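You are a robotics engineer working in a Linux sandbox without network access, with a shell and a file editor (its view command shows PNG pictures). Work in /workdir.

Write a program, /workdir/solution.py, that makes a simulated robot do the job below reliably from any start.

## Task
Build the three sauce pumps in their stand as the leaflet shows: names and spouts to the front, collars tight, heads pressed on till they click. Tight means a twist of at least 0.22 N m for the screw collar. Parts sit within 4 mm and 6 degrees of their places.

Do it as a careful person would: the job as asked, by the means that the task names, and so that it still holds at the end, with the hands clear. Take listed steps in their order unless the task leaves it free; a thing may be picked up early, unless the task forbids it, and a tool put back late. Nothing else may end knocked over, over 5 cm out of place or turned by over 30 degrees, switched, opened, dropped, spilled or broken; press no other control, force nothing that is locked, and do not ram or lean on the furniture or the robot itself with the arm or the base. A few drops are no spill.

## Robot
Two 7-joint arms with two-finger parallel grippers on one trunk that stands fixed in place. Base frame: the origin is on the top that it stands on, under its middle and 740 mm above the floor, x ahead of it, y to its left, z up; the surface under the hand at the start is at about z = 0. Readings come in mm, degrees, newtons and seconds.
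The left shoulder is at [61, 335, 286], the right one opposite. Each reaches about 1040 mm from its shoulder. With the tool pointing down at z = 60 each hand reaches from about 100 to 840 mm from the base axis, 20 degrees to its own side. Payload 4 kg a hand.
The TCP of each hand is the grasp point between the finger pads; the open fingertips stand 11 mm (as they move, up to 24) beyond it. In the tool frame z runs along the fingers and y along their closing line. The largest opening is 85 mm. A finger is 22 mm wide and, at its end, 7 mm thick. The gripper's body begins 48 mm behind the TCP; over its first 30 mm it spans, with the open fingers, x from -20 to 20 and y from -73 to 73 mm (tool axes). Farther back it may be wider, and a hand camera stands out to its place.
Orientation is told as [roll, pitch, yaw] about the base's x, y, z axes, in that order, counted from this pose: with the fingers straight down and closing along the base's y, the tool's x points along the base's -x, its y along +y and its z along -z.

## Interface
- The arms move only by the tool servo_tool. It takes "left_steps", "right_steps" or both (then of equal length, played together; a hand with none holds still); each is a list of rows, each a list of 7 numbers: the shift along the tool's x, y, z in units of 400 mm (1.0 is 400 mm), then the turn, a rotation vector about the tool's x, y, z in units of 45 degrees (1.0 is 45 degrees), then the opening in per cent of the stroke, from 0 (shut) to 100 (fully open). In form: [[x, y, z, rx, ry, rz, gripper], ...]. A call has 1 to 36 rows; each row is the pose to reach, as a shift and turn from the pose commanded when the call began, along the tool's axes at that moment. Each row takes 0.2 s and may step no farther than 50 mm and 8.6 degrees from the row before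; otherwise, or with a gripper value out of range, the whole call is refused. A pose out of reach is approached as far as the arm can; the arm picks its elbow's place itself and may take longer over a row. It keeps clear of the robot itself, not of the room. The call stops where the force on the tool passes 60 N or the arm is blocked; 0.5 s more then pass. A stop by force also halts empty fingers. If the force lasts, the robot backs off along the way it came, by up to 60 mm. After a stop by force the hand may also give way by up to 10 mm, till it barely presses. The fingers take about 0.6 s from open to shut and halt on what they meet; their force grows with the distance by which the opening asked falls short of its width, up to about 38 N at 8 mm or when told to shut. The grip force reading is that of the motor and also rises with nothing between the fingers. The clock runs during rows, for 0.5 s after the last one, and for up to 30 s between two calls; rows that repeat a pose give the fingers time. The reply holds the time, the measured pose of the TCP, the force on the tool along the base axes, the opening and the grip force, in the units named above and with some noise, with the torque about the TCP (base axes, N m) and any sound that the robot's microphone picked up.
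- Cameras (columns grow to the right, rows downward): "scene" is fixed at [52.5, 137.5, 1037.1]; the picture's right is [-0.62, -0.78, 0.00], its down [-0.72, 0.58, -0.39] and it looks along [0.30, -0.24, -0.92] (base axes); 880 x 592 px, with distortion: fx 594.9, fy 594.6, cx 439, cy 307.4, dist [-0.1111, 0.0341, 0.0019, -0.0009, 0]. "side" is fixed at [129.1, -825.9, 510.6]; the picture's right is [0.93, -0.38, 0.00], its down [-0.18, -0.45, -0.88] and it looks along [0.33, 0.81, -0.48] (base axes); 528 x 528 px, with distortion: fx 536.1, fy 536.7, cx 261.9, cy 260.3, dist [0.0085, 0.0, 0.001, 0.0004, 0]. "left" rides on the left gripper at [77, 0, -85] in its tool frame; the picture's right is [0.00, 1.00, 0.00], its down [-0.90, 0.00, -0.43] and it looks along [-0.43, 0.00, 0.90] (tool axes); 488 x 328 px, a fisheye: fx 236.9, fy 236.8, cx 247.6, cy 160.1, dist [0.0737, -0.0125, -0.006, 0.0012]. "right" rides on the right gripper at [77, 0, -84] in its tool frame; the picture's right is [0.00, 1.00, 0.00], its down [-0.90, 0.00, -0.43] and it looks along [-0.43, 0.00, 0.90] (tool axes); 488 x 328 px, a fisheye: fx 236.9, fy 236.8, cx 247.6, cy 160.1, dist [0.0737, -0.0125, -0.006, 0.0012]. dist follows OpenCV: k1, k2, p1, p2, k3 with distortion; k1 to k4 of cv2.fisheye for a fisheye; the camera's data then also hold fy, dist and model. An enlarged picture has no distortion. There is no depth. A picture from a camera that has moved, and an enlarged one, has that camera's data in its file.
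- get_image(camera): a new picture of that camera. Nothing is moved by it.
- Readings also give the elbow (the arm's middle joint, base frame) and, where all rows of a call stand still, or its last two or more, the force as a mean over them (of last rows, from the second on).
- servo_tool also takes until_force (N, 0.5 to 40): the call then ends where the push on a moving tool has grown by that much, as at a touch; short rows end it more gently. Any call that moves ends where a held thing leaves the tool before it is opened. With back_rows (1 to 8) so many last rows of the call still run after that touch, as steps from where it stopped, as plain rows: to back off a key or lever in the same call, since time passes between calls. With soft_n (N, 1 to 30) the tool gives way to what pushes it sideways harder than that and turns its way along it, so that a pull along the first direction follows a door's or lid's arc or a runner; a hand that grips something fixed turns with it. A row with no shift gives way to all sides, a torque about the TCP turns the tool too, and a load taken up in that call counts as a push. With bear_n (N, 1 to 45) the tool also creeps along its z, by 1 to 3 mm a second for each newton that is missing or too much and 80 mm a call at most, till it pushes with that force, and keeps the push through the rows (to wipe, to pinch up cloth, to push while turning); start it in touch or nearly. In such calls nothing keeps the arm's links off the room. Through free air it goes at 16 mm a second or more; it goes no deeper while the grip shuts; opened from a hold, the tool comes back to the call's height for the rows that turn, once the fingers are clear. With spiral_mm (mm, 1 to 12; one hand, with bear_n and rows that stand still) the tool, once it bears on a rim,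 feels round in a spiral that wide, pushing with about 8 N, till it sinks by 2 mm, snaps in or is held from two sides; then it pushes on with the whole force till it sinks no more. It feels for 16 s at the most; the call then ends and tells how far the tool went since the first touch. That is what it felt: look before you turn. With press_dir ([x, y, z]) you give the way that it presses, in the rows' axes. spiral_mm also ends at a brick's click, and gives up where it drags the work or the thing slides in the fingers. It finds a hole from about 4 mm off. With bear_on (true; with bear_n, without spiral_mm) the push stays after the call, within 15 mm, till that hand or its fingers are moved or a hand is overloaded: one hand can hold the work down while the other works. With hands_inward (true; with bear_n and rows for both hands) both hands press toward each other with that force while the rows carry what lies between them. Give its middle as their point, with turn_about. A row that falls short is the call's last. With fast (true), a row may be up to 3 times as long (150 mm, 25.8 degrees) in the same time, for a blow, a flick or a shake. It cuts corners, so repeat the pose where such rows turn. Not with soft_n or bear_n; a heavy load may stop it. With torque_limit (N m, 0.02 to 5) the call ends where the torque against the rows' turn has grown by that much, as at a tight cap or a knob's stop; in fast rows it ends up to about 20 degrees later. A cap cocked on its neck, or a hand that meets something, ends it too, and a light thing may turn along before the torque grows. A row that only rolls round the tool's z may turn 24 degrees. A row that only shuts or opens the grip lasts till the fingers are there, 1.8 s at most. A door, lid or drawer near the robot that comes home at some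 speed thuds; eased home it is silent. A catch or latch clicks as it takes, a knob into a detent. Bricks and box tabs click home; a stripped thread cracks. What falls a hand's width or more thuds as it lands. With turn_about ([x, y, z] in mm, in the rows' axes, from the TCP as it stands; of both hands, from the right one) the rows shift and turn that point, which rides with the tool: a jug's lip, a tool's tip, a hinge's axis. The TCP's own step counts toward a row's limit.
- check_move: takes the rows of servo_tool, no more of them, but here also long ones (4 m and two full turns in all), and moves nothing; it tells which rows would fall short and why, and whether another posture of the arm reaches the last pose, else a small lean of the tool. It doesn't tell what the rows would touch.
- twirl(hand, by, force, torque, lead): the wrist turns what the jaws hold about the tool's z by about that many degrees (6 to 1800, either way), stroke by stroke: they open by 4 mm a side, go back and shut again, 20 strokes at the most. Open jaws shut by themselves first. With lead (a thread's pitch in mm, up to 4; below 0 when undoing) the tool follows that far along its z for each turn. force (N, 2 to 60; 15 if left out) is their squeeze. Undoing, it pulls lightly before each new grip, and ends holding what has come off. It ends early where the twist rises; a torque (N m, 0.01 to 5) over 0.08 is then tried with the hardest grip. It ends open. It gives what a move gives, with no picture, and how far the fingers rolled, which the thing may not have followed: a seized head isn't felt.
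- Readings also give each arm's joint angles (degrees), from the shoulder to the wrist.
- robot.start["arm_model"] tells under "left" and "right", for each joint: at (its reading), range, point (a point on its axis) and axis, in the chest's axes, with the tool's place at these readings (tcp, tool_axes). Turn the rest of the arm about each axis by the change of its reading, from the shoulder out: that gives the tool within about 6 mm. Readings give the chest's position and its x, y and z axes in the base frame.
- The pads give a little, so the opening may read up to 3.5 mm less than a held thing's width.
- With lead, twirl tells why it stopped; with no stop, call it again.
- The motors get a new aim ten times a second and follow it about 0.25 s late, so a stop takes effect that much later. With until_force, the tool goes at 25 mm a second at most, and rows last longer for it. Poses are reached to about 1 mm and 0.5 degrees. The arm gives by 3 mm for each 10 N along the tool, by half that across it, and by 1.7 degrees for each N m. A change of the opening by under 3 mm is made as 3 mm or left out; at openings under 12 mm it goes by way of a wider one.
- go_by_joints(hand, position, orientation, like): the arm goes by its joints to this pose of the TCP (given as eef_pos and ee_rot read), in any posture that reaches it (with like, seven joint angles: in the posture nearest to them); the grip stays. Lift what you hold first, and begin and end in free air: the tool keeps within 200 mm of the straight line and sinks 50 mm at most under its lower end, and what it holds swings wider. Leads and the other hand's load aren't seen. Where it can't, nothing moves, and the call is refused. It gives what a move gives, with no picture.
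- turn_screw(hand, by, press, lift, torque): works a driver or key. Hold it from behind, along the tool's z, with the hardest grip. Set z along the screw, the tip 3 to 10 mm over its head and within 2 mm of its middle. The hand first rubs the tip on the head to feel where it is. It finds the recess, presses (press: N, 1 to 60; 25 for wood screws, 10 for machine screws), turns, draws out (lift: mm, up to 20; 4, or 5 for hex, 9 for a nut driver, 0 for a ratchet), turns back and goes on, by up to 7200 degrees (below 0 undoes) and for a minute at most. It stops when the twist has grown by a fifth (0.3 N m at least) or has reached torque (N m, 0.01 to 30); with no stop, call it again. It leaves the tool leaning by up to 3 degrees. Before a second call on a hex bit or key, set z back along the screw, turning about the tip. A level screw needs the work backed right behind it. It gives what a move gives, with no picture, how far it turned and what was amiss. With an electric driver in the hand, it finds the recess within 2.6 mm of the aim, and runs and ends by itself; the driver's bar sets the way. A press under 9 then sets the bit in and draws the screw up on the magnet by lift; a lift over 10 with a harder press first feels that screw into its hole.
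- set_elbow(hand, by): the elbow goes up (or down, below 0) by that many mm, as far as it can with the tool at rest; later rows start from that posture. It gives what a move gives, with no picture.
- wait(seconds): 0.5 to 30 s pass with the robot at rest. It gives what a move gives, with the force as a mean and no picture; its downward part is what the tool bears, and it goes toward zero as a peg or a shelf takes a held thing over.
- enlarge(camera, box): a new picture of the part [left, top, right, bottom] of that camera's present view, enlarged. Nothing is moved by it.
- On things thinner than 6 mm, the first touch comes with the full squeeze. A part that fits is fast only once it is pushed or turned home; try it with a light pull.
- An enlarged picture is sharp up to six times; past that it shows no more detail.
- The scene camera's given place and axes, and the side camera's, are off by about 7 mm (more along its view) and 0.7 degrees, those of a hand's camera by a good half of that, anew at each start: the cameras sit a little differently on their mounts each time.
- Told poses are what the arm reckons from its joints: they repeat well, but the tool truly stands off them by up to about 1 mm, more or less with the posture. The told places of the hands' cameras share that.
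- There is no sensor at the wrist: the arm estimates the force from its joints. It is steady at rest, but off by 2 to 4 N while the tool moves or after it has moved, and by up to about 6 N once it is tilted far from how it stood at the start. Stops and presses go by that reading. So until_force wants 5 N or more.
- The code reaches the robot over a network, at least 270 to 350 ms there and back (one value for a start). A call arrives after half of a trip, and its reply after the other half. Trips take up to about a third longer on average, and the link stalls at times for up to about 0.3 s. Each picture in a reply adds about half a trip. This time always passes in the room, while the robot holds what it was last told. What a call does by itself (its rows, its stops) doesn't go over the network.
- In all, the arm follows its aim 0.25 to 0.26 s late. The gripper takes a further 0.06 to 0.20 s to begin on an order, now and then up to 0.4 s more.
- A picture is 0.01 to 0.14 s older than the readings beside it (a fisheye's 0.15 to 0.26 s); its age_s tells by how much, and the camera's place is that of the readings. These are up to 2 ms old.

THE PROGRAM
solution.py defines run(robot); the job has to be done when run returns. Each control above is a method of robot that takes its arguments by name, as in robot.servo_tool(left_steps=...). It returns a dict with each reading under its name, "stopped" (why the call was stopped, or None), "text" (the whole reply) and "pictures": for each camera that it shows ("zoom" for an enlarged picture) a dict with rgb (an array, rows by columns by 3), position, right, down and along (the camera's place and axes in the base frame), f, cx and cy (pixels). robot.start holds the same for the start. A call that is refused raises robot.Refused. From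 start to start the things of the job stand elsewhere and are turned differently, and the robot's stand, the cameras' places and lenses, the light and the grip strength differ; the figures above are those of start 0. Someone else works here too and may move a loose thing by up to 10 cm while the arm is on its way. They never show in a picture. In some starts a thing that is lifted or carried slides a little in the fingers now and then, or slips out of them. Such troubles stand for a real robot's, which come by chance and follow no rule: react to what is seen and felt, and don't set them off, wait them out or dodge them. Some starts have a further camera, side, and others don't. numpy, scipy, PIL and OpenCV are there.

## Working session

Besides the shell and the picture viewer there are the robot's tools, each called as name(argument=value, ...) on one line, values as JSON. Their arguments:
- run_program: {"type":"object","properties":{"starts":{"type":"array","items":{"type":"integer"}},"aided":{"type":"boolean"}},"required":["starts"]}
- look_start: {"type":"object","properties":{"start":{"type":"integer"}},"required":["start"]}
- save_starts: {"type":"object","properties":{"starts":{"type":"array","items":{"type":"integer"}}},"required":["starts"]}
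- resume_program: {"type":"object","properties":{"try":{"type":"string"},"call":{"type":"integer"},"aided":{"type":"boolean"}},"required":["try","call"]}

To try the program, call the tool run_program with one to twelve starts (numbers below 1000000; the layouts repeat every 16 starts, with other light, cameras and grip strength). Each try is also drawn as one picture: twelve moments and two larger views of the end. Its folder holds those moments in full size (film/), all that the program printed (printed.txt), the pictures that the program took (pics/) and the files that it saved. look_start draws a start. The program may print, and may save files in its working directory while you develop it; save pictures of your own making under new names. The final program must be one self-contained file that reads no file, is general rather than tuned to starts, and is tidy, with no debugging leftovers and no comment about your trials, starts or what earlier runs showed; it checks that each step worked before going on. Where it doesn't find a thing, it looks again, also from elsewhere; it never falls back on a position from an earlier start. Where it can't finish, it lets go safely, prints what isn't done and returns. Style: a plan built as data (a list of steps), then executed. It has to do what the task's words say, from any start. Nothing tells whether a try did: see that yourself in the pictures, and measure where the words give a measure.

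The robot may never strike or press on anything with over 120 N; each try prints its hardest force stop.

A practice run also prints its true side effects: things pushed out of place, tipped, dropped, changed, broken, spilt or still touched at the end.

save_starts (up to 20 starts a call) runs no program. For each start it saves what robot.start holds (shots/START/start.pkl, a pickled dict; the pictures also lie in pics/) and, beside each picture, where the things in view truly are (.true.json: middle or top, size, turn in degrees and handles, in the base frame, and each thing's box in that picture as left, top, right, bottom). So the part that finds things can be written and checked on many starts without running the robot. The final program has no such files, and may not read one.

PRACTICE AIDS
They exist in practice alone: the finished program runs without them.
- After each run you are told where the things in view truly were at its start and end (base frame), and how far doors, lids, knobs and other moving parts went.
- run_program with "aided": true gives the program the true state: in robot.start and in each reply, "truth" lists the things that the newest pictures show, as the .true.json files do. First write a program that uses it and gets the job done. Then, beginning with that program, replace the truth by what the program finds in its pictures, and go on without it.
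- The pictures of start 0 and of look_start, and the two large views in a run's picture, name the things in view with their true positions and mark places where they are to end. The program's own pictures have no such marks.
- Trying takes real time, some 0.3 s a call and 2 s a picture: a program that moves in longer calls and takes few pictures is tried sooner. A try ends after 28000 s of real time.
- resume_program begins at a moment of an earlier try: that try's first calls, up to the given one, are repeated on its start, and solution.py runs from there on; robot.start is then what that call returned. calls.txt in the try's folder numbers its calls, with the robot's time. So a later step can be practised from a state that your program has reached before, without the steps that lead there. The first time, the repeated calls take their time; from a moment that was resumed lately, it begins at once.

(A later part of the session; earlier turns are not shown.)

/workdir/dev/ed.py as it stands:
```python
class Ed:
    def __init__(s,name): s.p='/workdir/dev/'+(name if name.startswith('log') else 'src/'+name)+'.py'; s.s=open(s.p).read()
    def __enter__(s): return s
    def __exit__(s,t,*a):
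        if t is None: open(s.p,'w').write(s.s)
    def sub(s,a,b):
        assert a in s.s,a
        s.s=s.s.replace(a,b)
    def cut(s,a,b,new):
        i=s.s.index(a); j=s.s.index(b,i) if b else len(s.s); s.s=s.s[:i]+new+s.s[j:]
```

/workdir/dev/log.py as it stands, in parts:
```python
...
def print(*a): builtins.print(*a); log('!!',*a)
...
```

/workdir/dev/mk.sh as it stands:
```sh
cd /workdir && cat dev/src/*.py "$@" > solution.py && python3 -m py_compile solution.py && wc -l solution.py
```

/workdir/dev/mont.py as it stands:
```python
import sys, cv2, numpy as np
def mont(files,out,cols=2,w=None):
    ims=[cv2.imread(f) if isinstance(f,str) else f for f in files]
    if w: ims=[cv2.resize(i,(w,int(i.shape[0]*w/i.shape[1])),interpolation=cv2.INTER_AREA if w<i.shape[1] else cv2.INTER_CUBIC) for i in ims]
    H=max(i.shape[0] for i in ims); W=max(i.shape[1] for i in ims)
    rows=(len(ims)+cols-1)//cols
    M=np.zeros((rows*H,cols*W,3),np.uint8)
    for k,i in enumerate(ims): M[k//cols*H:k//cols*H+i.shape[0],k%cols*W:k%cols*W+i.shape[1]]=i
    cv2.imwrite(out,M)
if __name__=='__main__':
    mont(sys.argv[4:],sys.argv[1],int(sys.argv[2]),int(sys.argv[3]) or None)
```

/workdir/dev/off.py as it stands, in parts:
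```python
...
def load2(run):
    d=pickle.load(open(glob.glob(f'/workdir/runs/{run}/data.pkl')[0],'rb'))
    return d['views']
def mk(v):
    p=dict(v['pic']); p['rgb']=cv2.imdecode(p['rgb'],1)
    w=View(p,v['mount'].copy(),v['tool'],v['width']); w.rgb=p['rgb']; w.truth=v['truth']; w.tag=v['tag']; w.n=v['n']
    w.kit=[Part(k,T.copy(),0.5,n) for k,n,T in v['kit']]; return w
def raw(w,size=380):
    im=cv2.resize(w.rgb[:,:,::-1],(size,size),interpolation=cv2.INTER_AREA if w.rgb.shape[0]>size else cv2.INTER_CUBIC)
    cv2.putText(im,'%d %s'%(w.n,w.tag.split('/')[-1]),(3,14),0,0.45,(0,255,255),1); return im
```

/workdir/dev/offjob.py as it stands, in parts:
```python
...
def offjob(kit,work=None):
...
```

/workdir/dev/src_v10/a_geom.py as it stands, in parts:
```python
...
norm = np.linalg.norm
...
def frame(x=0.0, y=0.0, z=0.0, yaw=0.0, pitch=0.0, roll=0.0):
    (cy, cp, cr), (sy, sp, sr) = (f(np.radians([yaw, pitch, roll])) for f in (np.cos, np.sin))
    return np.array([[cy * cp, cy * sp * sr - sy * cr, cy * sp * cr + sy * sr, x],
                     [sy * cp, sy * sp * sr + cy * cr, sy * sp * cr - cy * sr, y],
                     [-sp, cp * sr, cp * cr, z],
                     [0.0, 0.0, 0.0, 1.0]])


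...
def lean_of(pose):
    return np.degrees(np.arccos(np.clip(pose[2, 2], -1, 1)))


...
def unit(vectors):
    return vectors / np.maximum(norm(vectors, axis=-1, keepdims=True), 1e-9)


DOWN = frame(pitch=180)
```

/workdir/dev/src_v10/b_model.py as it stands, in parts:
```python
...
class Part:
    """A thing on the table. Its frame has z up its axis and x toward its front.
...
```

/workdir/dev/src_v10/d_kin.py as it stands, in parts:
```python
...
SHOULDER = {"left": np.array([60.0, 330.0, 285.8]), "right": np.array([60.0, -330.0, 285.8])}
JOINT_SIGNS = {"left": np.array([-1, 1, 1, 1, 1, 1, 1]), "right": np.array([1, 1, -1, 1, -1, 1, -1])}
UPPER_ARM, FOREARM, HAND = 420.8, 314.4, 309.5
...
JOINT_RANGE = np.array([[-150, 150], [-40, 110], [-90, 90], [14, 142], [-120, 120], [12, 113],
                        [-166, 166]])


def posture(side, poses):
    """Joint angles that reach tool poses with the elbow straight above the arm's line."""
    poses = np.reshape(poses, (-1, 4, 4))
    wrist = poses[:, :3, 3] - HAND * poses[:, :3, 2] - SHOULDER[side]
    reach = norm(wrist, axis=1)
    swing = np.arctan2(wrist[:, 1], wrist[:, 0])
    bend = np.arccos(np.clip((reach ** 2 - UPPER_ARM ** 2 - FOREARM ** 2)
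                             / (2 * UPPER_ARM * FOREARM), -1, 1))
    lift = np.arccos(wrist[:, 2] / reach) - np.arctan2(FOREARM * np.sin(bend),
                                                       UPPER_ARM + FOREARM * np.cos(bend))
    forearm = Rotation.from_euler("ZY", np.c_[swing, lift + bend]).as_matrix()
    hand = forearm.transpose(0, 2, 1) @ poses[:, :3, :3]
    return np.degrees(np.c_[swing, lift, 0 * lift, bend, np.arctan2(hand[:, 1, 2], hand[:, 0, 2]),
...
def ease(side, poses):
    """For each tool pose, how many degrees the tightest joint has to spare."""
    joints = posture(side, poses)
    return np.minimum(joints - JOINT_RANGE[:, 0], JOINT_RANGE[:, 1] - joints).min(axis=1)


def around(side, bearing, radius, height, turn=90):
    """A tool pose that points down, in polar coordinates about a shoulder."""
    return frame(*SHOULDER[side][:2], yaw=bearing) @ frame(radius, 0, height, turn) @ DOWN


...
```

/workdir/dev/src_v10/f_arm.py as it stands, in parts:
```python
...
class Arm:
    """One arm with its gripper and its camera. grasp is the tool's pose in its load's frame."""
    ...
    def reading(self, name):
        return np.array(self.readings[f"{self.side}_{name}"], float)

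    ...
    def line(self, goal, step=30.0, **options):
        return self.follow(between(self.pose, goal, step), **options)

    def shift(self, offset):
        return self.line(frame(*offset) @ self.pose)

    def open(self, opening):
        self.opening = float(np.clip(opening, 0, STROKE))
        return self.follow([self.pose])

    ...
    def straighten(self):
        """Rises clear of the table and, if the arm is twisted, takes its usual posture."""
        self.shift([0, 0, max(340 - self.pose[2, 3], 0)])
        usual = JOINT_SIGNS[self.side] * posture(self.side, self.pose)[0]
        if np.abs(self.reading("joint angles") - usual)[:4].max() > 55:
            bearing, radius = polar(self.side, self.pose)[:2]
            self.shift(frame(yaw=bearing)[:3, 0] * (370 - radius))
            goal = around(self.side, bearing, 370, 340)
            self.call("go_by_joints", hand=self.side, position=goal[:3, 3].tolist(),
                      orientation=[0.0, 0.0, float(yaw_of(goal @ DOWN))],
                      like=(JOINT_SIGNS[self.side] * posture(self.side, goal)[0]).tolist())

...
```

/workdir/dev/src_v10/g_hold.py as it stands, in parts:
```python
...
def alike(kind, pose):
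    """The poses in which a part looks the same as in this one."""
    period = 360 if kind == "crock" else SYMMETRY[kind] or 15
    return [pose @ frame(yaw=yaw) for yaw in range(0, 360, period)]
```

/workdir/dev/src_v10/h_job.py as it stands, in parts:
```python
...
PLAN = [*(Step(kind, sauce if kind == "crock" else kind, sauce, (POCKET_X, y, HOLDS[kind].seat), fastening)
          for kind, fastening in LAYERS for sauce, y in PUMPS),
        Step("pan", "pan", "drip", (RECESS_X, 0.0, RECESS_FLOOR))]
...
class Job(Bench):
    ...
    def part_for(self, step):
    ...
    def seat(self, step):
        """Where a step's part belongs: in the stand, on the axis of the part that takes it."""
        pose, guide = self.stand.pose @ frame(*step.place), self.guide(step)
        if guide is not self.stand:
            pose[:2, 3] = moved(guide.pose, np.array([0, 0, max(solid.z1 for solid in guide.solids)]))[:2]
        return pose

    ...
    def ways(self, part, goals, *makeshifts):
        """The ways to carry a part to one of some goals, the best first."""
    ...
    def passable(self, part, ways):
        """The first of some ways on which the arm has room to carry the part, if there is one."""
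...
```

```bash
cd /workdir/dev; cat > t73.py <<'E'
from off import *
import re,collections
res=collections.defaultdict(list); tw=collections.defaultdict(list)
def elbow(side,q):
    q=np.array(q)*JOINT_SIGNS[side]
    return SHOULDER[side]+UPPER_ARM*np.array([np.sin(np.radians(q[1]))*np.cos(np.radians(q[0])),np.sin(np.radians(q[1]))*np.sin(np.radians(q[0])),np.cos(np.radians(q[1]))])
print(elbow('right',[-15.9,17.6,40.3,0,0,0,0]),elbow('left',[84,66.6,28.8,0,0,0,0]))
def dist(p,a,b):
    t=np.clip((p-a)@(b-a)/((b-a)@(b-a)),0,1); return norm(p-a-np.multiply.outer(t,b-a),axis=-1)
TW={'right':np.array([184,-372,686.]),'left':np.array([184,372,686.])}
for f in sorted(glob.glob('/workdir/runs/0*/log.txt')):
    run=f.split('/')[-2]
    if int(run[:3])<17: continue
    last={}; prev=None
    for m in re.finditer(r'^   #(\d+) ([lr]) (\S*) se.*? t (\d+) \[(.*?)\] \[(.*?)\].*? q \[(.*?)\]',open(f).read(),re.M):
        side={'l':'left','r':'right'}[m[2]]; other={'l':'right','r':'left'}[m[2]]
        pose=frame(*map(float,m[5].split()),*list(map(float,m[6].split()))[::-1])@DOWN
        last[side]=elbow(side,list(map(float,m[7].split())))
        if prev and prev[0]!=side and 'park' in prev[1]: tw[prev[0]].append(last[prev[0]])
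        prev=side,m[3]
        if other not in last: continue
        w=pose[:3,3]-HAND*pose[:3,2]
        fore=np.linspace(last[side],w,12)
        d=dist(w,SHOULDER[other],last[other]); df=dist(fore,SHOULDER[other],last[other]).min(); dt=dist(w,SHOULDER[other],TW[other])
        if min(df,dt)<135: res[(int(run.split('start')[1])%16,side,m[3])].append((dt,d,df,run,m[1],pose[:3,3].round(),w.round()))
for k,v in sorted(res.items(),key=lambda kv:min(x[0] for x in kv[1])):
    b=min(v,key=lambda x:x[0]); print(k,len(v),'twisted %.0f actual %.0f forearm %.0f'%b[:3],*b[3:])
for s in tw: print(s,len(tw[s]),np.percentile(tw[s],[0,5,25,50,75,95,100],axis=0).round().T)
E
python t73.py
```

```text
[ 182.37 -364.86  686.9 ] [100.37 -54.08 452.92]
(15, 'right', 'pick/peek') 4 twisted 85 actual 107 forearm 107 021_start95 257 [182. 306. 114.] [182. 309. 424.]
(6, 'right', 'find_name') 2 twisted 88 actual 111 forearm 111 022_start102 145 [195. 310. 140.] [194. 312. 449.]
(5, 'right', 'pick/peek') 3 twisted 89 actual 124 forearm 124 020_start85 86 [190. 313. 114.] [189. 314. 424.]
(2, 'right', 'pick/peek') 1 twisted 94 actual 118 forearm 118 020_start82 342 [197. 292. 174.] [198. 294. 483.]
(15, 'right', 'find_name') 5 twisted 98 actual 123 forearm 123 021_start95 251 [207. 313. 139.] [206. 314. 448.]
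(8, 'left', 'find_name') 2 twisted 102 actual 109 forearm 102 022_start104 112 [ 208. -348.  111.] [ 209. -348.  420.]
(15, 'right', 'pick') 8 twisted 105 actual 133 forearm 133 033_start127 178 [205. 317.  99.] [204. 317. 408.]
(4, 'left', 'pick') 4 twisted 105 actual 108 forearm 108 022_start100 198 [ 231. -382.  143.] [ 216. -320.  446.]
(6, 'left', 'pick/peek') 3 twisted 107 actual 118 forearm 118 020_start86 243 [ 168. -362.  158.] [ 224. -329.  461.]
(4, 'left', 'pick/align') 6 twisted 109 actual 111 forearm 111 022_start100 200 [ 232. -383.  124.] [ 214. -321.  427.]
(15, 'right', 'pick/align') 12 twisted 110 actual 133 forearm 133 020_start95 169 [205. 316.  78.] [203. 315. 387.]
(6, 'left', 'pick') 4 twisted 115 actual 126 forearm 125 020_start86 246 [ 173. -361.  143.] [ 228. -329.  445.]
(4, 'left', 'pick/lower') 2 twisted 116 actual 119 forearm 119 022_start100 203 [ 231. -383.   99.] [ 215. -321.  401.]
(11, 'right', 'pick/peek') 3 twisted 117 actual 137 forearm 137 021_start91 478 [207. 297.  88.] [206. 296. 397.]
(15, 'right', 'pick/lower') 4 twisted 118 actual 128 forearm 128 025_start111 221 [205. 317.  53.] [205. 319. 363.]
(6, 'left', 'pick/align') 7 twisted 120 actual 129 forearm 126 020_start86 249 [ 172. -362.  120.] [ 227. -332.  423.]
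(4, 'left', 'pick/peek') 1 twisted 120 actual 121 forearm 121 022_start100 196 [ 216. -328.  145.] [ 201. -266.  448.]
(6, 'left', 'pick/lower') 2 twisted 126 actual 134 forearm 130 020_start86 253 [ 172. -362.   99.] [ 227. -331.  402.]
(15, 'left', 'pick/peek') 3 twisted 126 actual 138 forearm 138 025_start111 240 [ 225. -282.  160.] [ 226. -281.  470.]
(5, 'right', 'find_name') 6 twisted 129 actual 159 forearm 158 022_start101 80 [239. 334. 119.] [239. 335. 429.]
(0, 'left', 'pick') 4 twisted 130 actual 135 forearm 135 020_start64 222 [ 215. -394.  145.] [ 246. -338.  448.]
(10, 'left', 'pick/peek') 1 twisted 131 actual 132 forearm 132 033_start122 281 [ 304. -296.   79.] [ 218. -300.  376.]
(3, 'left', 'pick/peek') 1 twisted 133 actual 140 forearm 140 025_start115 599 [ 220. -288.   89.] [ 220. -287.  398.]
right 214 [[ 141.  147.  158.  165.  176.  187.  196.]
 [-403. -397. -388. -379. -370. -359. -349.]
 [ 684.  686.  688.  690.  690.  692.  692.]]
left 194 [[112. 123. 147. 160. 168. 178. 179.]
 [360. 366. 373. 383. 397. 437. 464.]
 [681. 688. 690. 690. 692. 692. 692.]]
```

```bash
cd /workdir/dev; cat offjob.py; sed -n 40,80p off.py; ls /workdir/runs/*/data.pkl | awk -F/ '{print $4}' | tr '\n' ' '; grep -l offjob t*.py | tr '\n' ' '
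```

```text
from off import *
class A: pass
def offjob(kit,work=None):
    job=Job.__new__(Job); job.kit=kit; job.worktop=np.vstack([p.cloud(100) for p in work or kit]); job.tried=[]; job.arms=[]; job.parts={}
    for s in ('left','right'):
        a=A(); a.side=s; a.load=None; a.pose=around(s,PARKING[s],420,320); job.arms.append(a)
    def carry(part,way):
        t0,t1=part.pose@way.grasp,way.goal@way.grasp
        print('   carry',way.arm.side,'w',way.width,'cost %.0f'%way.cost,'tool lean %.0f -> %.0f'%(180-lean_of(t0),180-lean_of(t1)),'to',way.goal[:3,3].round(),'lean %.0f'%lean_of(way.goal))
        part.pose=way.goal
        if abs(t1[2,1])>0.5:
            loc=frame(*way.goal[:2,3],yaw=yaw_of(way.goal))
            part.pose=loc if lean_of(way.goal)<50 else loc@RESTS['head'][1 if way.goal[2,1]>0 else 2]
    job.carry=carry
    return job
    d=pickle.load(open(glob.glob(f'/workdir/runs/{run}/data.pkl')[0],'rb'))
    return d['views']
def mk(v):
    p=dict(v['pic']); p['rgb']=cv2.imdecode(p['rgb'],1)
    w=View(p,v['mount'].copy(),v['tool'],v['width']); w.rgb=p['rgb']; w.truth=v['truth']; w.tag=v['tag']; w.n=v['n']
    w.kit=[Part(k,T.copy(),0.5,n) for k,n,T in v['kit']]; return w
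def raw(w,size=380):
    im=cv2.resize(w.rgb[:,:,::-1],(size,size),interpolation=cv2.INTER_AREA if w.rgb.shape[0]>size else cv2.INTER_CUBIC)
    cv2.putText(im,'%d %s'%(w.n,w.tag.split('/')[-1]),(3,14),0,0.45,(0,255,255),1); return im
010_start2 010_start5 011_start21 012_start16 012_start19 012_start20 012_start22 012_start23 012_start24 012_start25 012_start28 012_start30 013_start2 013_start7 014_start72 014_start73 014_start79 015_start64 015_start65 015_start67 015_start68 015_start74 015_start78 017_start64 017_start67 017_start68 017_start7 017_start72 017_start73 017_start74 017_start78 018_start73 019_start73 020_start64 020_start82 020_start85 020_start86 020_start91 020_start92 020_start93 020_start95 021_start64 021_start65 021_start73 021_start85 021_start91 021_start95 022_start100 022_start101 022_start102 022_start103 022_start104 022_start105 022_start106 022_start107 023_start101 024_start101 025_start108 025_start109 025_start110 025_start111 025_start112 025_start113 025_start114 025_start115 026_start73 027_start73 028_start73 030_start109 032_start127 033_start110 033_start113 033_start122 033_start127 t40.py t41.py t42.py t50.py t51.py t52.py t53.py t55.py t56.py t57.py t58.py 
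```

```bash
cd /workdir/dev; python - <<'E'
from ed import Ed
with Ed('d_kin') as e:
    e.sub('''                        [-166, 166]])


def posture(side, poses):
    """Joint angles that reach tool poses with the elbow straight above the arm's line."""
    poses = np.reshape(poses, (-1, 4, 4))
    wrist = poses[:, :3, 3] - HAND * poses[:, :3, 2] - SHOULDER[side]
''','''                        [-166, 166]])
PARKED_ARM = {"left": ("right", (0.28, -0.1, 0.95)), "right": ("left", (0.28, 0.1, 0.95))}
ARM_GAP = 98.0  # a wrist gets no nearer than this to the axis of the other, parked upper arm


def wrists_of(poses):
    poses = np.reshape(poses, (-1, 4, 4))
    return poses[:, :3, 3] - HAND * poses[:, :3, 2]


def posture(side, poses):
    """Joint angles that reach tool poses with the elbow straight above the arm's line."""
    poses = np.reshape(poses, (-1, 4, 4))
    wrist = wrists_of(poses) - SHOULDER[side]
''')
    e.sub('''    """For each tool pose, how many degrees the tightest joint has to spare."""
    joints = posture(side, poses)
    return np.minimum(joints - JOINT_RANGE[:, 0], JOINT_RANGE[:, 1] - joints).min(axis=1)
''','''    """For each tool pose, how many degrees the tightest joint has to spare; fewer close to the other arm."""
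    joints, (other, axis) = posture(side, poses), PARKED_ARM[side]
    gap = norm(np.cross(wrists_of(poses) - SHOULDER[other], axis), axis=1) - ARM_GAP
    return np.c_[joints - JOINT_RANGE[:, 0], JOINT_RANGE[:, 1] - joints, gap / 3].min(axis=1)
''')
with Ed('f_arm') as e:
    e.sub('''        """Rises clear of the table and, if the arm is twisted, takes its usual posture."""
        self.shift([0, 0, max(340 - self.pose[2, 3], 0)])
''','''        """Rises clear of the table, drawing in where it can't, and takes the usual posture if the arm is twisted."""
        for _ in range(4):
            self.shift([0, 0, max(340 - self.pose[2, 3], 0)])
            if self.pose[2, 3] > 300:
                break
            inward = unit((around(self.side, 0, 340, 0) - self.pose)[:2, 3])
            self.line(frame(*70 * inward) @ self.pose, 8, until_force=10)
''')
E
cat > t74.py <<'E'
from offjob import *
import builtins
runs=['025_start112','025_start113','025_start114','025_start115','022_start100','022_start101','022_start102','022_start103','022_start104','022_start105','022_start106','022_start107','025_start108','025_start109','025_start110','025_start111']
G=ease.__globals__
for run in runs[int(sys.argv[1])::2]:
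    vs=load2(run); first=[v for v in vs if not v['tag'].startswith('survey')][0]; del vs
    kit=[Part(k,T.copy(),0.5,n) for k,n,T in first['kit']]
    job=offjob(kit); out=[]
    for step in PLAN:
        part=job.part_for(step)
        if min(norm((part.pose[:3,3]-SHOULDER[s])[:2]) for s in SHOULDER)<300:
            goals=alike(part.kind,job.seat(step)); r=[]
            for gap in (-999,98.):
                G['ARM_GAP']=gap
                w=job.passable(part,job.ways(part,goals))
                r.append('%s c%.0f lean%.0f'%(w.arm.side[0],w.cost,180-lean_of(w.grasp)) if w else 'NONE')
            if r[0]!=r[1]: out.append('%s %s: %s -> %s'%(step,part.pose[:2,3].round(),*r))
        part.pose=job.seat(step)
    print(int(run.split('start')[1])%16,out,flush=True)
E
export OMP_NUM_THREADS=1; (timeout 550 python t74.py 0 > a.txt 2>&1 &  timeout 550 python t74.py 1 > b.txt 2>&1; wait); cat a.txt b.txt
```

```text
0 ['mustard barrel [ 213. -396.]: l c32 lean12 -> l c33 lean12', 'mustard plunger [ 262. -255.]: l c15 lean0 -> l c16 lean0']
2 []
4 ['steak barrel [ 233. -387.]: l c24 lean12 -> l c26 lean12', 'mustard head [ 209. -215.]: l c31 lean0 -> l c32 lean0']
6 ['mustard crock [194. 315.]: r c34 lean12 -> r c36 lean12', 'mustard barrel [ 169. -363.]: l c38 lean12 -> l c39 lean24']
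8 []
10 []
12 ['mustard head [ 258. -295.]: l c20 lean0 -> l c21 lean0']
14 []
1 []
3 ['mustard head [ 259. -311.]: l c20 lean0 -> l c21 lean0', 'drip pan [ 151. -204.]: l c44 lean0 -> l c45 lean0']
5 ['steak crock [235. 305.]: r c26 lean0 -> r c29 lean0', 'mustard head [ 235. -212.]: l c22 lean0 -> l c23 lean0']
7 []
9 []
11 ['steak barrel [ 277. -287.]: l c21 lean0 -> l c22 lean0', 'mustard collar [258. 264.]: r c23 lean0 -> r c24 lean0']
13 ['drip pan [ 186. -185.]: l c55 lean0 -> l c57 lean0']
15 ['mustard crock [206. 318.]: r c32 lean12 -> r c33 lean12']
```

```bash
cd /workdir; cat > dev/p2.py <<'E'
def run(robot):
    np.set_printoptions(precision=1,suppress=True,linewidth=200)
    robot.start['pictures']={s:robot.get_image(camera=s)['pictures'][s] for s in ('left','right')}
    L=Arm(robot,'left'); c=L.call
    def call(control,**k):
        r=c(control,**k); print(control,L.reading('eef_pos'),L.reading('contact_force'),r); return r
    L.call=call
    print('ease here',ease('left',L.pose))
    L.straighten()
E
sh dev/mk.sh dev/p2.py
```

```text
1918 solution.py
```

resume_program(try="034_start136", call=111)

```text
start 136: the program ran to its end; ended at 286 s after 5 calls; force stops 0; side effects: none; picture: runs/036_start136/film.png
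truly, at the start (base frame, mm): pump stand middle [415.0, -524.0, 13.0], turned -90.0 degrees; steak crock middle [542.0, -153.0, 39.0], turned 96.0 degrees; pump barrel middle [266.0, -864.0, 45.0], turned 65.0 degrees; pump plunger middle [396.0, -793.0, 30.0], turned -89.0 degrees; chili crock middle [157.0, -394.0, 39.0], turned -80.0 degrees; pump barrel middle [209.0, -708.0, 45.0], turned 63.0 degrees; pump plunger middle [462.0, -792.0, 30.0], turned -89.0 degrees; mustard crock middle [469.0, -321.0, 39.0], turned -53.0 degrees; pump barrel middle [330.0, -905.0, 45.0], turned 14.0 degrees; pump plunger middle [528.0, -791.0, 30.0], turned -89.0 degrees; drip pan middle [208.0, -546.0, 9.0], turned -134.0 degrees; screw collar middle [338.0, -292.0, 9.0], turned -180.0 degrees; pump head middle [324.0, -758.0, 11.0], turned -1.0 degrees; screw collar middle [304.0, -369.0, 9.0], turned 86.0 degrees; pump head middle [407.0, -712.0, 11.0], turned 62.0 degrees; screw collar middle [337.0, -189.0, 9.0], turned 63.0 degrees
truly, at the end (base frame, mm): pump stand middle [415.0, -524.0, 13.0], turned -90.0 degrees; steak crock middle [441.0, -437.0, 47.0], turned -90.0 degrees; pump barrel middle [266.0, -864.0, 45.0], turned 65.0 degrees; pump plunger middle [396.0, -793.0, 30.0], turned -89.0 degrees; chili crock middle [157.0, -394.0, 39.0], turned -80.0 degrees; pump barrel middle [209.0, -708.0, 45.0], turned 63.0 degrees; pump plunger middle [462.0, -792.0, 30.0], turned -89.0 degrees; mustard crock middle [469.0, -321.0, 39.0], turned -53.0 degrees; pump barrel middle [330.0, -905.0, 45.0], turned 14.0 degrees; pump plunger middle [528.0, -791.0, 30.0], turned -89.0 degrees; drip pan middle [208.0, -546.0, 9.0], turned -134.0 degrees; screw collar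 middle [338.0, -292.0, 9.0], turned -180.0 degrees; pump head middle [324.0, -758.0, 11.0], turned -1.0 degrees; screw collar middle [304.0, -369.0, 9.0], turned 86.0 degrees; pump head middle [407.0, -712.0, 11.0], turned 62.0 degrees; screw collar middle [337.0, -189.0, 9.0], turned 63.0 degrees
ease here [2.4]
servo_tool [ 209.6 -349.5  115. ] [ 0.2 -2.2 -1.9] None
servo_tool [ 228.2 -282.1  115.4] [-0.8 -0.5  1.1] None
servo_tool [ 229.3 -282.3  312.8] [ 0.6 -1.2 -0.2] None
```

```bash
cd /workdir/dev; sed -i 's/^ARM_GAP = 98.0 /ARM_GAP = 103.0 /' src/d_kin.py; grep -n "^ARM_GAP" src/d_kin.py; sed -i 's/(-999,98.)/(-999,103.)/' t74.py; python - <<'E'
from off import *
for z in (109,115): print(ease('left',frame(209.6,-349.5,z,-139)@DOWN))
E
export OMP_NUM_THREADS=1; (timeout 550 python t74.py 0 > a.txt 2>&1 &  timeout 550 python t74.py 1 > b.txt 2>&1; wait); cat a.txt b.txt
```

```text
12:ARM_GAP = 103.0  # a wrist gets no nearer than this to the axis of the other, parked upper arm
[0.84]
[0.27]
0 ['mustard barrel [ 213. -396.]: l c32 lean12 -> l c34 lean24', 'mustard plunger [ 262. -255.]: l c15 lean0 -> l c16 lean0']
2 []
4 ['steak barrel [ 233. -387.]: l c24 lean12 -> l c26 lean12', 'mustard head [ 209. -215.]: l c31 lean0 -> l c32 lean0']
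6 ['mustard crock [194. 315.]: r c34 lean12 -> r c36 lean12', 'mustard barrel [ 169. -363.]: l c38 lean12 -> l c39 lean24']
8 []
10 []
12 ['mustard head [ 258. -295.]: l c20 lean0 -> l c21 lean0']
14 []
1 []
3 ['mustard head [ 259. -311.]: l c20 lean0 -> l c21 lean0', 'drip pan [ 151. -204.]: l c44 lean0 -> l c45 lean0']
5 ['steak crock [235. 305.]: r c26 lean0 -> r c30 lean0', 'mustard head [ 235. -212.]: l c22 lean0 -> l c23 lean0']
7 []
9 []
11 ['steak barrel [ 277. -287.]: l c21 lean0 -> l c22 lean0', 'mustard collar [258. 264.]: r c23 lean0 -> r c24 lean0']
13 ['drip pan [ 186. -185.]: l c55 lean0 -> l c57 lean0']
15 ['mustard crock [206. 318.]: r c32 lean12 -> r c33 lean12', 'steak barrel [ 284. -265.]: l c15 lean0 -> l c16 lean0']
```

```bash
cd /workdir; sh dev/mk.sh dev/log.py dev/x7.py
```

```text
2024 solution.py
```

run_program(starts=[104,111,113,122], aided=true)

```text
start 104: the program ran to its end; ended at 2166 s after 776 calls; force stops 0; side effects: none; picture: runs/037_start104/film.png
truly, at the start (base frame, mm): pump stand middle [415.0, -525.0, 13.0], turned -90.0 degrees; steak crock middle [542.0, -153.0, 39.0], turned 96.0 degrees; pump barrel middle [265.0, -864.0, 45.0], turned 64.0 degrees; pump plunger middle [396.0, -793.0, 30.0], turned -89.0 degrees; chili crock middle [157.0, -394.0, 39.0], turned -80.0 degrees; pump barrel middle [209.0, -708.0, 45.0], turned 63.0 degrees; pump plunger middle [462.0, -792.0, 30.0], turned -89.0 degrees; mustard crock middle [469.0, -321.0, 39.0], turned -53.0 degrees; pump barrel middle [330.0, -905.0, 45.0], turned 14.0 degrees; pump plunger middle [528.0, -791.0, 30.0], turned -89.0 degrees; drip pan middle [208.0, -546.0, 9.0], turned -134.0 degrees; screw collar middle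 [338.0, -292.0, 9.0], turned -180.0 degrees; pump head middle [323.0, -758.0, 11.0], turned -1.0 degrees; screw collar middle [304.0, -369.0, 9.0], turned 86.0 degrees; pump head middle [407.0, -712.0, 11.0], turned 62.0 degrees; screw collar middle [337.0, -189.0, 9.0], turned 63.0 degrees
truly, at the end (base frame, mm): pump stand middle [415.0, -525.0, 13.0], turned -90.0 degrees; steak crock middle [442.0, -437.0, 47.0], turned -90.0 degrees; pump barrel middle [265.0, -864.0, 45.0], turned 64.0 degrees; pump plunger middle [240.0, -360.0, 25.0], turned 133.0 degrees; chili crock middle [442.0, -525.0, 47.0], turned -90.0 degrees; pump barrel middle [209.0, -708.0, 45.0], turned 63.0 degrees; pump plunger middle [381.0, -437.0, 21.0], turned -1.0 degrees; mustard crock middle [441.0, -612.0, 47.0], turned -90.0 degrees; pump barrel middle [500.0, -260.0, 45.0], turned 99.0 degrees; pump plunger middle [260.0, -681.0, 25.0], turned 111.0 degrees; drip pan middle [220.0, -581.0, 9.0], turned 150.0 degrees; screw collar middle [338.0, -292.0, 9.0], turned -180.0 degrees; pump head middle [304.0, -743.0, 11.0], turned -121.0 degrees; screw collar middle [460.0, -320.0, 9.0], turned 53.0 degrees; pump head middle [345.0, -703.0, 11.0], turned -118.0 degrees; screw collar middle [337.0, -189.0, 9.0], turned 63.0 degrees
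steak crock: it slipped from the fingers
chili crock: its name can't be made out where it stood
TEST DROP 0 plunger at [ 54.  -7. 126.]
rescue 0: it lies otherwise than it seemed
rescue 0: the fingers did not close on it
rescue 0: it lies otherwise than it seemed
  RESCUE 0 plunger False
TEST DROP 1 head at [64. 79. 96.]
  RESCUE 1 head True
TEST DROP 2 collar at [ 39.  60. 108.]
  RESCUE 2 collar True
TEST DROP 3 head at [ 34.  49. 119.]
  RESCUE 3 head True
TEST DROP 4 plunger at [ 58. -88. 101.]
  RESCUE 4 plunger True
TEST DROP 5 barrel at [ 46. -72.  98.]
  RESCUE 5 barrel True
drop 6: it is not where it was
TEST DROP 6 head at [ 62. -11. 110.]
  RESCUE 6 head True
TEST DROP 7 plunger at [ 63. 107. 123.]
rescue 7: it is not where it was
  RESCUE 7 plunger True

start 111: the program ran to its end; ended at 3494 s after 1057 calls; force stops 0; side effects: none; picture: runs/037_start111/film.png
truly, at the start (base frame, mm): pump stand middle [435.0, 35.0, 13.0], turned -97.0 degrees; steak crock middle [507.0, 300.0, 39.0], turned 38.0 degrees; pump barrel middle [284.0, -265.0, 45.0], turned -28.0 degrees; pump plunger middle [375.0, -266.0, 30.0], turned -98.0 degrees; chili crock middle [218.0, 97.0, 39.0], turned 72.0 degrees; pump barrel middle [595.0, -302.0, 45.0], turned -130.0 degrees; pump plunger middle [440.0, -275.0, 30.0], turned -98.0 degrees; mustard crock middle [206.0, 317.0, 39.0], turned -151.0 degrees; pump barrel middle [438.0, -404.0, 45.0], turned 160.0 degrees; pump plunger middle [506.0, -284.0, 30.0], turned -98.0 degrees; drip pan middle [202.0, -90.0, 9.0], turned -174.0 degrees; screw collar middle [410.0, 231.0, 9.0], turned -66.0 degrees; pump head middle [228.0, -157.0, 11.0], turned -87.0 degrees; screw collar middle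 [246.0, 193.0, 9.0], turned -75.0 degrees; pump head middle [388.0, -198.0, 11.0], turned -109.0 degrees; screw collar middle [331.0, 273.0, 9.0], turned -57.0 degrees
truly, at the end (base frame, mm): 
mustard crock: its name can't be made out where it stood
TEST DROP 0 plunger at [ 57.   8. 129.]
rescue 0: no hand can take it as it lies
rescue 0: no hand can take it as it lies
rescue 0: no hand can take it as it lies
  RESCUE 0 plunger False
TEST DROP 1 head at [ 46. -77. 106.]
  RESCUE 1 head True
TEST DROP 2 collar at [ 19. -36. 122.]
rescue 2: it is not where it was
  RESCUE 2 collar True
TEST DROP 3 head at [ 16. -35. 116.]
rescue 3: it is nowhere to be seen
rescue 3: no hand can take it as it lies
  RESCUE 3 head True
TEST DROP 4 plunger at [  41. -104.  134.]
rescue 4: it slipped from the fingers
  RESCUE 4 plunger True
TEST DROP 5 barrel at [  21. -104.   95.]
  RESCUE 5 barrel True
TEST DROP 6 head at [ 44. 114. 133.]
rescue 6: it is nowhere to be seen
rescue 6: it is nowhere to be seen
rescue 6: it is nowhere to be seen
  RESCUE 6 head False
TEST DROP 7 plunger at [59. 86. 91.]
rescue 7: no hand can take it as it lies
rescue 7: no hand can take it as it lies
rescue 7: no hand can take it as it lies
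  RESCUE 7 plunger False

start 113: the program ran to its end; ended at 3130 s after 1052 calls; force stops 0; side effects: none; picture: runs/037_start113/film.png
truly, at the start (base frame, mm): pump stand middle [414.0, -355.0, 13.0], turned 90.0 degrees; steak crock middle [472.0, -163.0, 39.0], turned -30.0 degrees; pump barrel middle [201.0, -782.0, 45.0], turned 117.0 degrees; pump plunger middle [359.0, -695.0, 30.0], turned -90.0 degrees; chili crock middle [615.0, -105.0, 39.0], turned -2.0 degrees; pump barrel middle [560.0, -684.0, 45.0], turned -79.0 degrees; pump plunger middle [425.0, -695.0, 30.0], turned -90.0 degrees; mustard crock middle [480.0, -37.0, 39.0], turned 7.0 degrees; pump barrel middle [244.0, -626.0, 45.0], turned -131.0 degrees; pump plunger middle [491.0, -694.0, 30.0], turned -90.0 degrees; drip pan middle [145.0, -463.0, 9.0], turned -155.0 degrees; screw collar middle [384.0, -125.0, 9.0], turned -73.0 degrees; pump head middle [320.0, -555.0, 11.0], turned 164.0 degrees; screw collar middle [304.0, -247.0, 9.0], turned 88.0 degrees; pump head middle [399.0, -574.0, 11.0], turned -108.0 degrees; screw collar middle [228.0, -148.0, 9.0], turned -53.0 degrees
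truly, at the end (base frame, mm): pump stand middle [414.0, -355.0, 13.0], turned 90.0 degrees; steak crock middle [388.0, -443.0, 47.0], turned 90.0 degrees; pump barrel middle [201.0, -782.0, 45.0], turned 117.0 degrees; pump plunger middle [500.0, -80.0, 25.0], turned -1.0 degrees; chili crock middle [388.0, -355.0, 47.0], turned 90.0 degrees; pump barrel middle [438.0, -43.0, 45.0], turned 7.0 degrees; pump plunger middle [462.0, -447.0, 17.0], turned -37.0 degrees; mustard crock middle [388.0, -266.0, 47.0], turned 90.0 degrees; pump barrel middle [244.0, -626.0, 45.0], turned -131.0 degrees; pump plunger middle [452.0, -625.0, 6.0], turned 111.0 degrees; drip pan middle [145.0, -463.0, 9.0], turned -155.0 degrees; screw collar middle [449.0, -307.0, 24.0], turned 18.0 degrees; pump head middle [436.0, -402.0, 27.0], turned 58.0 degrees; screw collar middle [304.0, -247.0, 9.0], turned 88.0 degrees; pump head middle [514.0, -333.0, 11.0], turned -41.0 degrees; screw collar middle [228.0, -148.0, 9.0], turned -53.0 degrees
TEST DROP 0 plunger at [  45. -109.  103.]
  RESCUE 0 plunger True
TEST DROP 1 head at [ 51. -51. 103.]
rescue 1: it is nowhere to be seen
rescue 1: it is nowhere to be seen
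rescue 1: it is nowhere to be seen
  RESCUE 1 head False
TEST DROP 2 collar at [ 23.  47. 103.]
rescue 2: it is nowhere to be seen
rescue 2: it is nowhere to be seen
rescue 2: it is nowhere to be seen
  RESCUE 2 collar False
TEST DROP 3 head at [ 34.  10. 123.]
  RESCUE 3 head True
TEST DROP 4 plunger at [ 21. -92. 109.]
rescue 4: it is not where it was
rescue 4: it is nowhere to be seen
rescue 4: it is nowhere to be seen
  RESCUE 4 plunger False
TEST DROP 5 barrel at [ 43.  99. 115.]
  RESCUE 5 barrel True
TEST DROP 6 head at [ 33.  32. 123.]
rescue 6: no hand can take it as it lies
rescue 6: no hand can take it as it lies
rescue 6: no hand can take it as it lies
  RESCUE 6 head False
TEST DROP 7 plunger at [ 30. -96.  93.]
rescue 7: no hand can take it as it lies
  RESCUE 7 plunger True

start 122: the program ran to its end; ended at 2767 s after 918 calls; force stops 0; side effects: none; picture: runs/037_start122/film.png
truly, at the start (base frame, mm): pump stand middle [395.0, -400.0, 13.0], turned -94.0 degrees; steak crock middle [484.0, -87.0, 39.0], turned -54.0 degrees; pump barrel middle [245.0, -490.0, 45.0], turned -66.0 degrees; pump plunger middle [340.0, -689.0, 30.0], turned -86.0 degrees; chili crock middle [387.0, -200.0, 39.0], turned -69.0 degrees; pump barrel middle [346.0, -805.0, 45.0], turned 72.0 degrees; pump plunger middle [405.0, -684.0, 30.0], turned -86.0 degrees; mustard crock middle [355.0, -30.0, 39.0], turned -166.0 degrees; pump barrel middle [606.0, -728.0, 45.0], turned -90.0 degrees; pump plunger middle [471.0, -679.0, 30.0], turned -86.0 degrees; drip pan middle [172.0, -403.0, 9.0], turned 93.0 degrees; screw collar middle [387.0, -119.0, 9.0], turned -72.0 degrees; pump head middle [245.0, -585.0, 11.0], turned 27.0 degrees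; screw collar middle [255.0, -233.0, 9.0], turned 27.0 degrees; pump head middle [328.0, -593.0, 11.0], turned -73.0 degrees; screw collar middle [156.0, -136.0, 9.0], turned -56.0 degrees
truly, at the end (base frame, mm): pump stand middle [395.0, -400.0, 13.0], turned -94.0 degrees; steak crock middle [428.0, -314.0, 47.0], turned -94.0 degrees; pump barrel middle [340.0, -180.0, 45.0], turned -34.0 degrees; pump plunger middle [354.0, -491.0, 12.0], turned -35.0 degrees; chili crock middle [421.0, -402.0, 47.0], turned -95.0 degrees; pump barrel middle [346.0, -805.0, 45.0], turned 72.0 degrees; pump plunger middle [440.0, -181.0, 25.0], turned 25.0 degrees; mustard crock middle [415.0, -489.0, 47.0], turned -94.0 degrees; pump barrel middle [606.0, -728.0, 45.0], turned -90.0 degrees; pump plunger middle [239.0, -599.0, 25.0], turned -163.0 degrees; drip pan middle [172.0, -403.0, 9.0], turned 93.0 degrees; screw collar middle [400.0, -100.0, 9.0], turned 11.0 degrees; pump head middle [335.0, -455.0, 20.0], turned -169.0 degrees; screw collar middle [255.0, -233.0, 9.0], turned 27.0 degrees; pump head middle [373.0, -600.0, 11.0], turned 90.0 degrees; screw collar middle [156.0, -136.0, 9.0], turned -56.0 degrees
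mustard crock: it is not where it was
TEST DROP 0 plunger at [ 59. 117. 103.]
rescue 0: no hand can take it as it lies
rescue 0: no hand can take it as it lies
rescue 0: no hand can take it as it lies
  RESCUE 0 plunger False
TEST DROP 1 head at [ 34.  75. 113.]
  RESCUE 1 head True
TEST DROP 2 collar at [ 45. -34. 104.]
rescue 2: the fingers did not close on it
rescue 2: it is not where it was
  RESCUE 2 collar True
TEST DROP 3 head at [ 59.  82. 129.]
rescue 3: it is nowhere to be seen
rescue 3: it is nowhere to be seen
rescue 3: it is nowhere to be seen
  RESCUE 3 head False
TEST DROP 4 plunger at [ 26. -65.  92.]
  RESCUE 4 plunger True
TEST DROP 5 barrel at [  52. -111.   92.]
  RESCUE 5 barrel True
TEST DROP 6 head at [ 16. -53. 124.]
  RESCUE 6 head True
TEST DROP 7 plunger at [ 63.  10. 116.]
  RESCUE 7 plunger True
```

```bash
cd /workdir; sh dev/mk.sh; for s in 113 122 111; do echo "=== $s"; grep -v "^   #" runs/037_start$s/log.txt | awk '/STEP rescue/{f=1} /STEP drop/{f=0} f' | grep -v "^  ->\|^        " | cut -c1-190 > dev/r$s.txt; done; awk '/STEP rescue 1/{f=1} /STEP rescue 3/{f=0} f' dev/r113.txt; echo; awk '/STEP rescue 3/{f=1} /STEP rescue 4/{f=0} f' dev/r122.txt; echo;  awk '/STEP rescue 6/{f=1} /STEP rescue 7/{f=0} f' dev/r111.txt; cat dev/v.py
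```

```text
1909 solution.py
=== 113
=== 122
=== 111
==== STEP rescue 1 real 648
  setback it is nowhere to be seen
!! rescue 1: it is nowhere to be seen
  refit seek 2 False head [ 539.  -472.4   88.9] yaw 53.9 lean 82.3 sc 0.00 | true-est [-116.5   66.   -39.9] dyaw -87 tilt 90 z [3.0, 51.0]
  rolled head [ 550.  -476.3   50.6] yaw -64.2 lean 81.7 sc 0.29 | true-est [-113.8   67.3  -48.8] dyaw 31 tilt 90 z [3.0, 51.0]
  setback it is nowhere to be seen
!! rescue 1: it is nowhere to be seen
  refit seek 2 False head [ 538.8 -471.8   98.6] yaw -28.9 lean 76.3 sc 0.00 | true-est [-118.4   73.5  -50.9] dyaw -4 tilt 90 z [3.0, 51.0]
  rolled head [ 536.3 -469.8   71.6] yaw -81.1 lean 88.5 sc 0.29 | true-est [-113.4   84.1  -28.9] dyaw 48 tilt 90 z [3.0, 51.0]
  refit seek 2 False head [ 542.9 -304.3   63.3] yaw -100.7 lean 81.2 sc 0.00 | true-est [-113.7  -78.6  -19.6] dyaw 68 tilt 90 z [3.0, 51.0]
  rolled head [ 562.1 -316.3   53.9] yaw -82.0 lean 86.3 sc 0.29 | true-est [-117.   -76.3  -49.6] dyaw 49 tilt 90 z [3.0, 51.0]
  setback it is nowhere to be seen
!! rescue 1: it is nowhere to be seen
!!   RESCUE 1 head False
==== STEP rescue 2 real 1477
  setback it is nowhere to be seen
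!! rescue 2: it is nowhere to be seen
  setback it is nowhere to be seen
!! rescue 2: it is nowhere to be seen
  setback it is nowhere to be seen
!! rescue 2: it is nowhere to be seen
!!   RESCUE 2 collar False

==== STEP rescue 3 real 1784
  refit seek 2 False head [ 507.9 -476.1   84.7] yaw 100.3 lean 88.2 sc 0.00 | true-est [-161.3   15.5  -42. ] dyaw 1 tilt 56 z [-2.0, 41.0]
  rolled head [ 500.4 -485.3   89.8] yaw 69.1 lean 99.1 sc 0.40 | true-est [-158.4   21.5  -46.1] dyaw 32 tilt 56 z [-2.0, 41.0]
  setback it is nowhere to be seen
!! rescue 3: it is nowhere to be seen
  setback it is nowhere to be seen
!! rescue 3: it is nowhere to be seen
  setback it is nowhere to be seen
!! rescue 3: it is nowhere to be seen
!!   RESCUE 3 head False

==== STEP rescue 6 real 3065
  setback it is nowhere to be seen
!! rescue 6: it is nowhere to be seen
  setback it is nowhere to be seen
!! rescue 6: it is nowhere to be seen
  refit seek 2 False head [302.1 -10.9  13. ] yaw 90.3 lean 0.0 sc 0.00
  rolled head [292.5  -9.7  29. ] yaw 93.3 lean 83.9 sc 0.27
  setback it is nowhere to be seen
!! rescue 6: it is nowhere to be seen
!!   RESCUE 6 head False
import sys
from off import *
vs=load2(sys.argv[1]); idx=[int(a) for a in sys.argv[2].split(',')]
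size=int(sys.argv[4]) if len(sys.argv)>4 else 300
mont([raw(mk(vs[i]),size) for i in idx],'/workdir/dev/o.png',int(sys.argv[3]) if len(sys.argv)>3 else 4,size)
```

```bash
cd /workdir/dev; for p in "113 1" "113 2" "122 3" "111 6"; do set -- $p; echo "== $p"; awk -v n=$2 '$0 ~ "STEP rescue "n{f=1} /nowhere/{if(f)exit} f' ../runs/037_start$1/log.txt | grep picture | awk '{printf "%s ",$3}'; echo; done
```

```text
== 113 1
89 90 91 92 93 94 95 96 97 98 99 100 101 102 103 104 105 106 107 108 109 110 111 112 113 114 115 116 117 118 
== 113 2
187 188 189 190 191 192 193 194 195 196 197 198 199 200 201 202 203 204 205 206 207 208 209 210 211 212 213 214 215 216 
== 122 3
185 186 187 188 189 190 191 192 193 194 195 196 197 198 199 200 201 202 203 204 205 206 207 208 209 210 211 212 213 214 215 216 
== 111 6
269 270 271 272 273 274 275 276 277 278 279 280 281 282 283 284 285 286 287 288 289 290 291 292 293 294 295 296 297 298 
```

```bash
cd /workdir/dev; cat > t75.py <<'E'
from off import *
ims=[]
for run,i0 in (('037_start113',89),('037_start113',187),('037_start122',185),('037_start111',269)):
    vs=load2(run)
    ims+=[raw(mk(vs[i]),400) for i in (i0,i0+3,i0+8)]
mont(ims,'/workdir/dev/o.png',3,400)
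E
python t75.py
```

```text
(no output)
```

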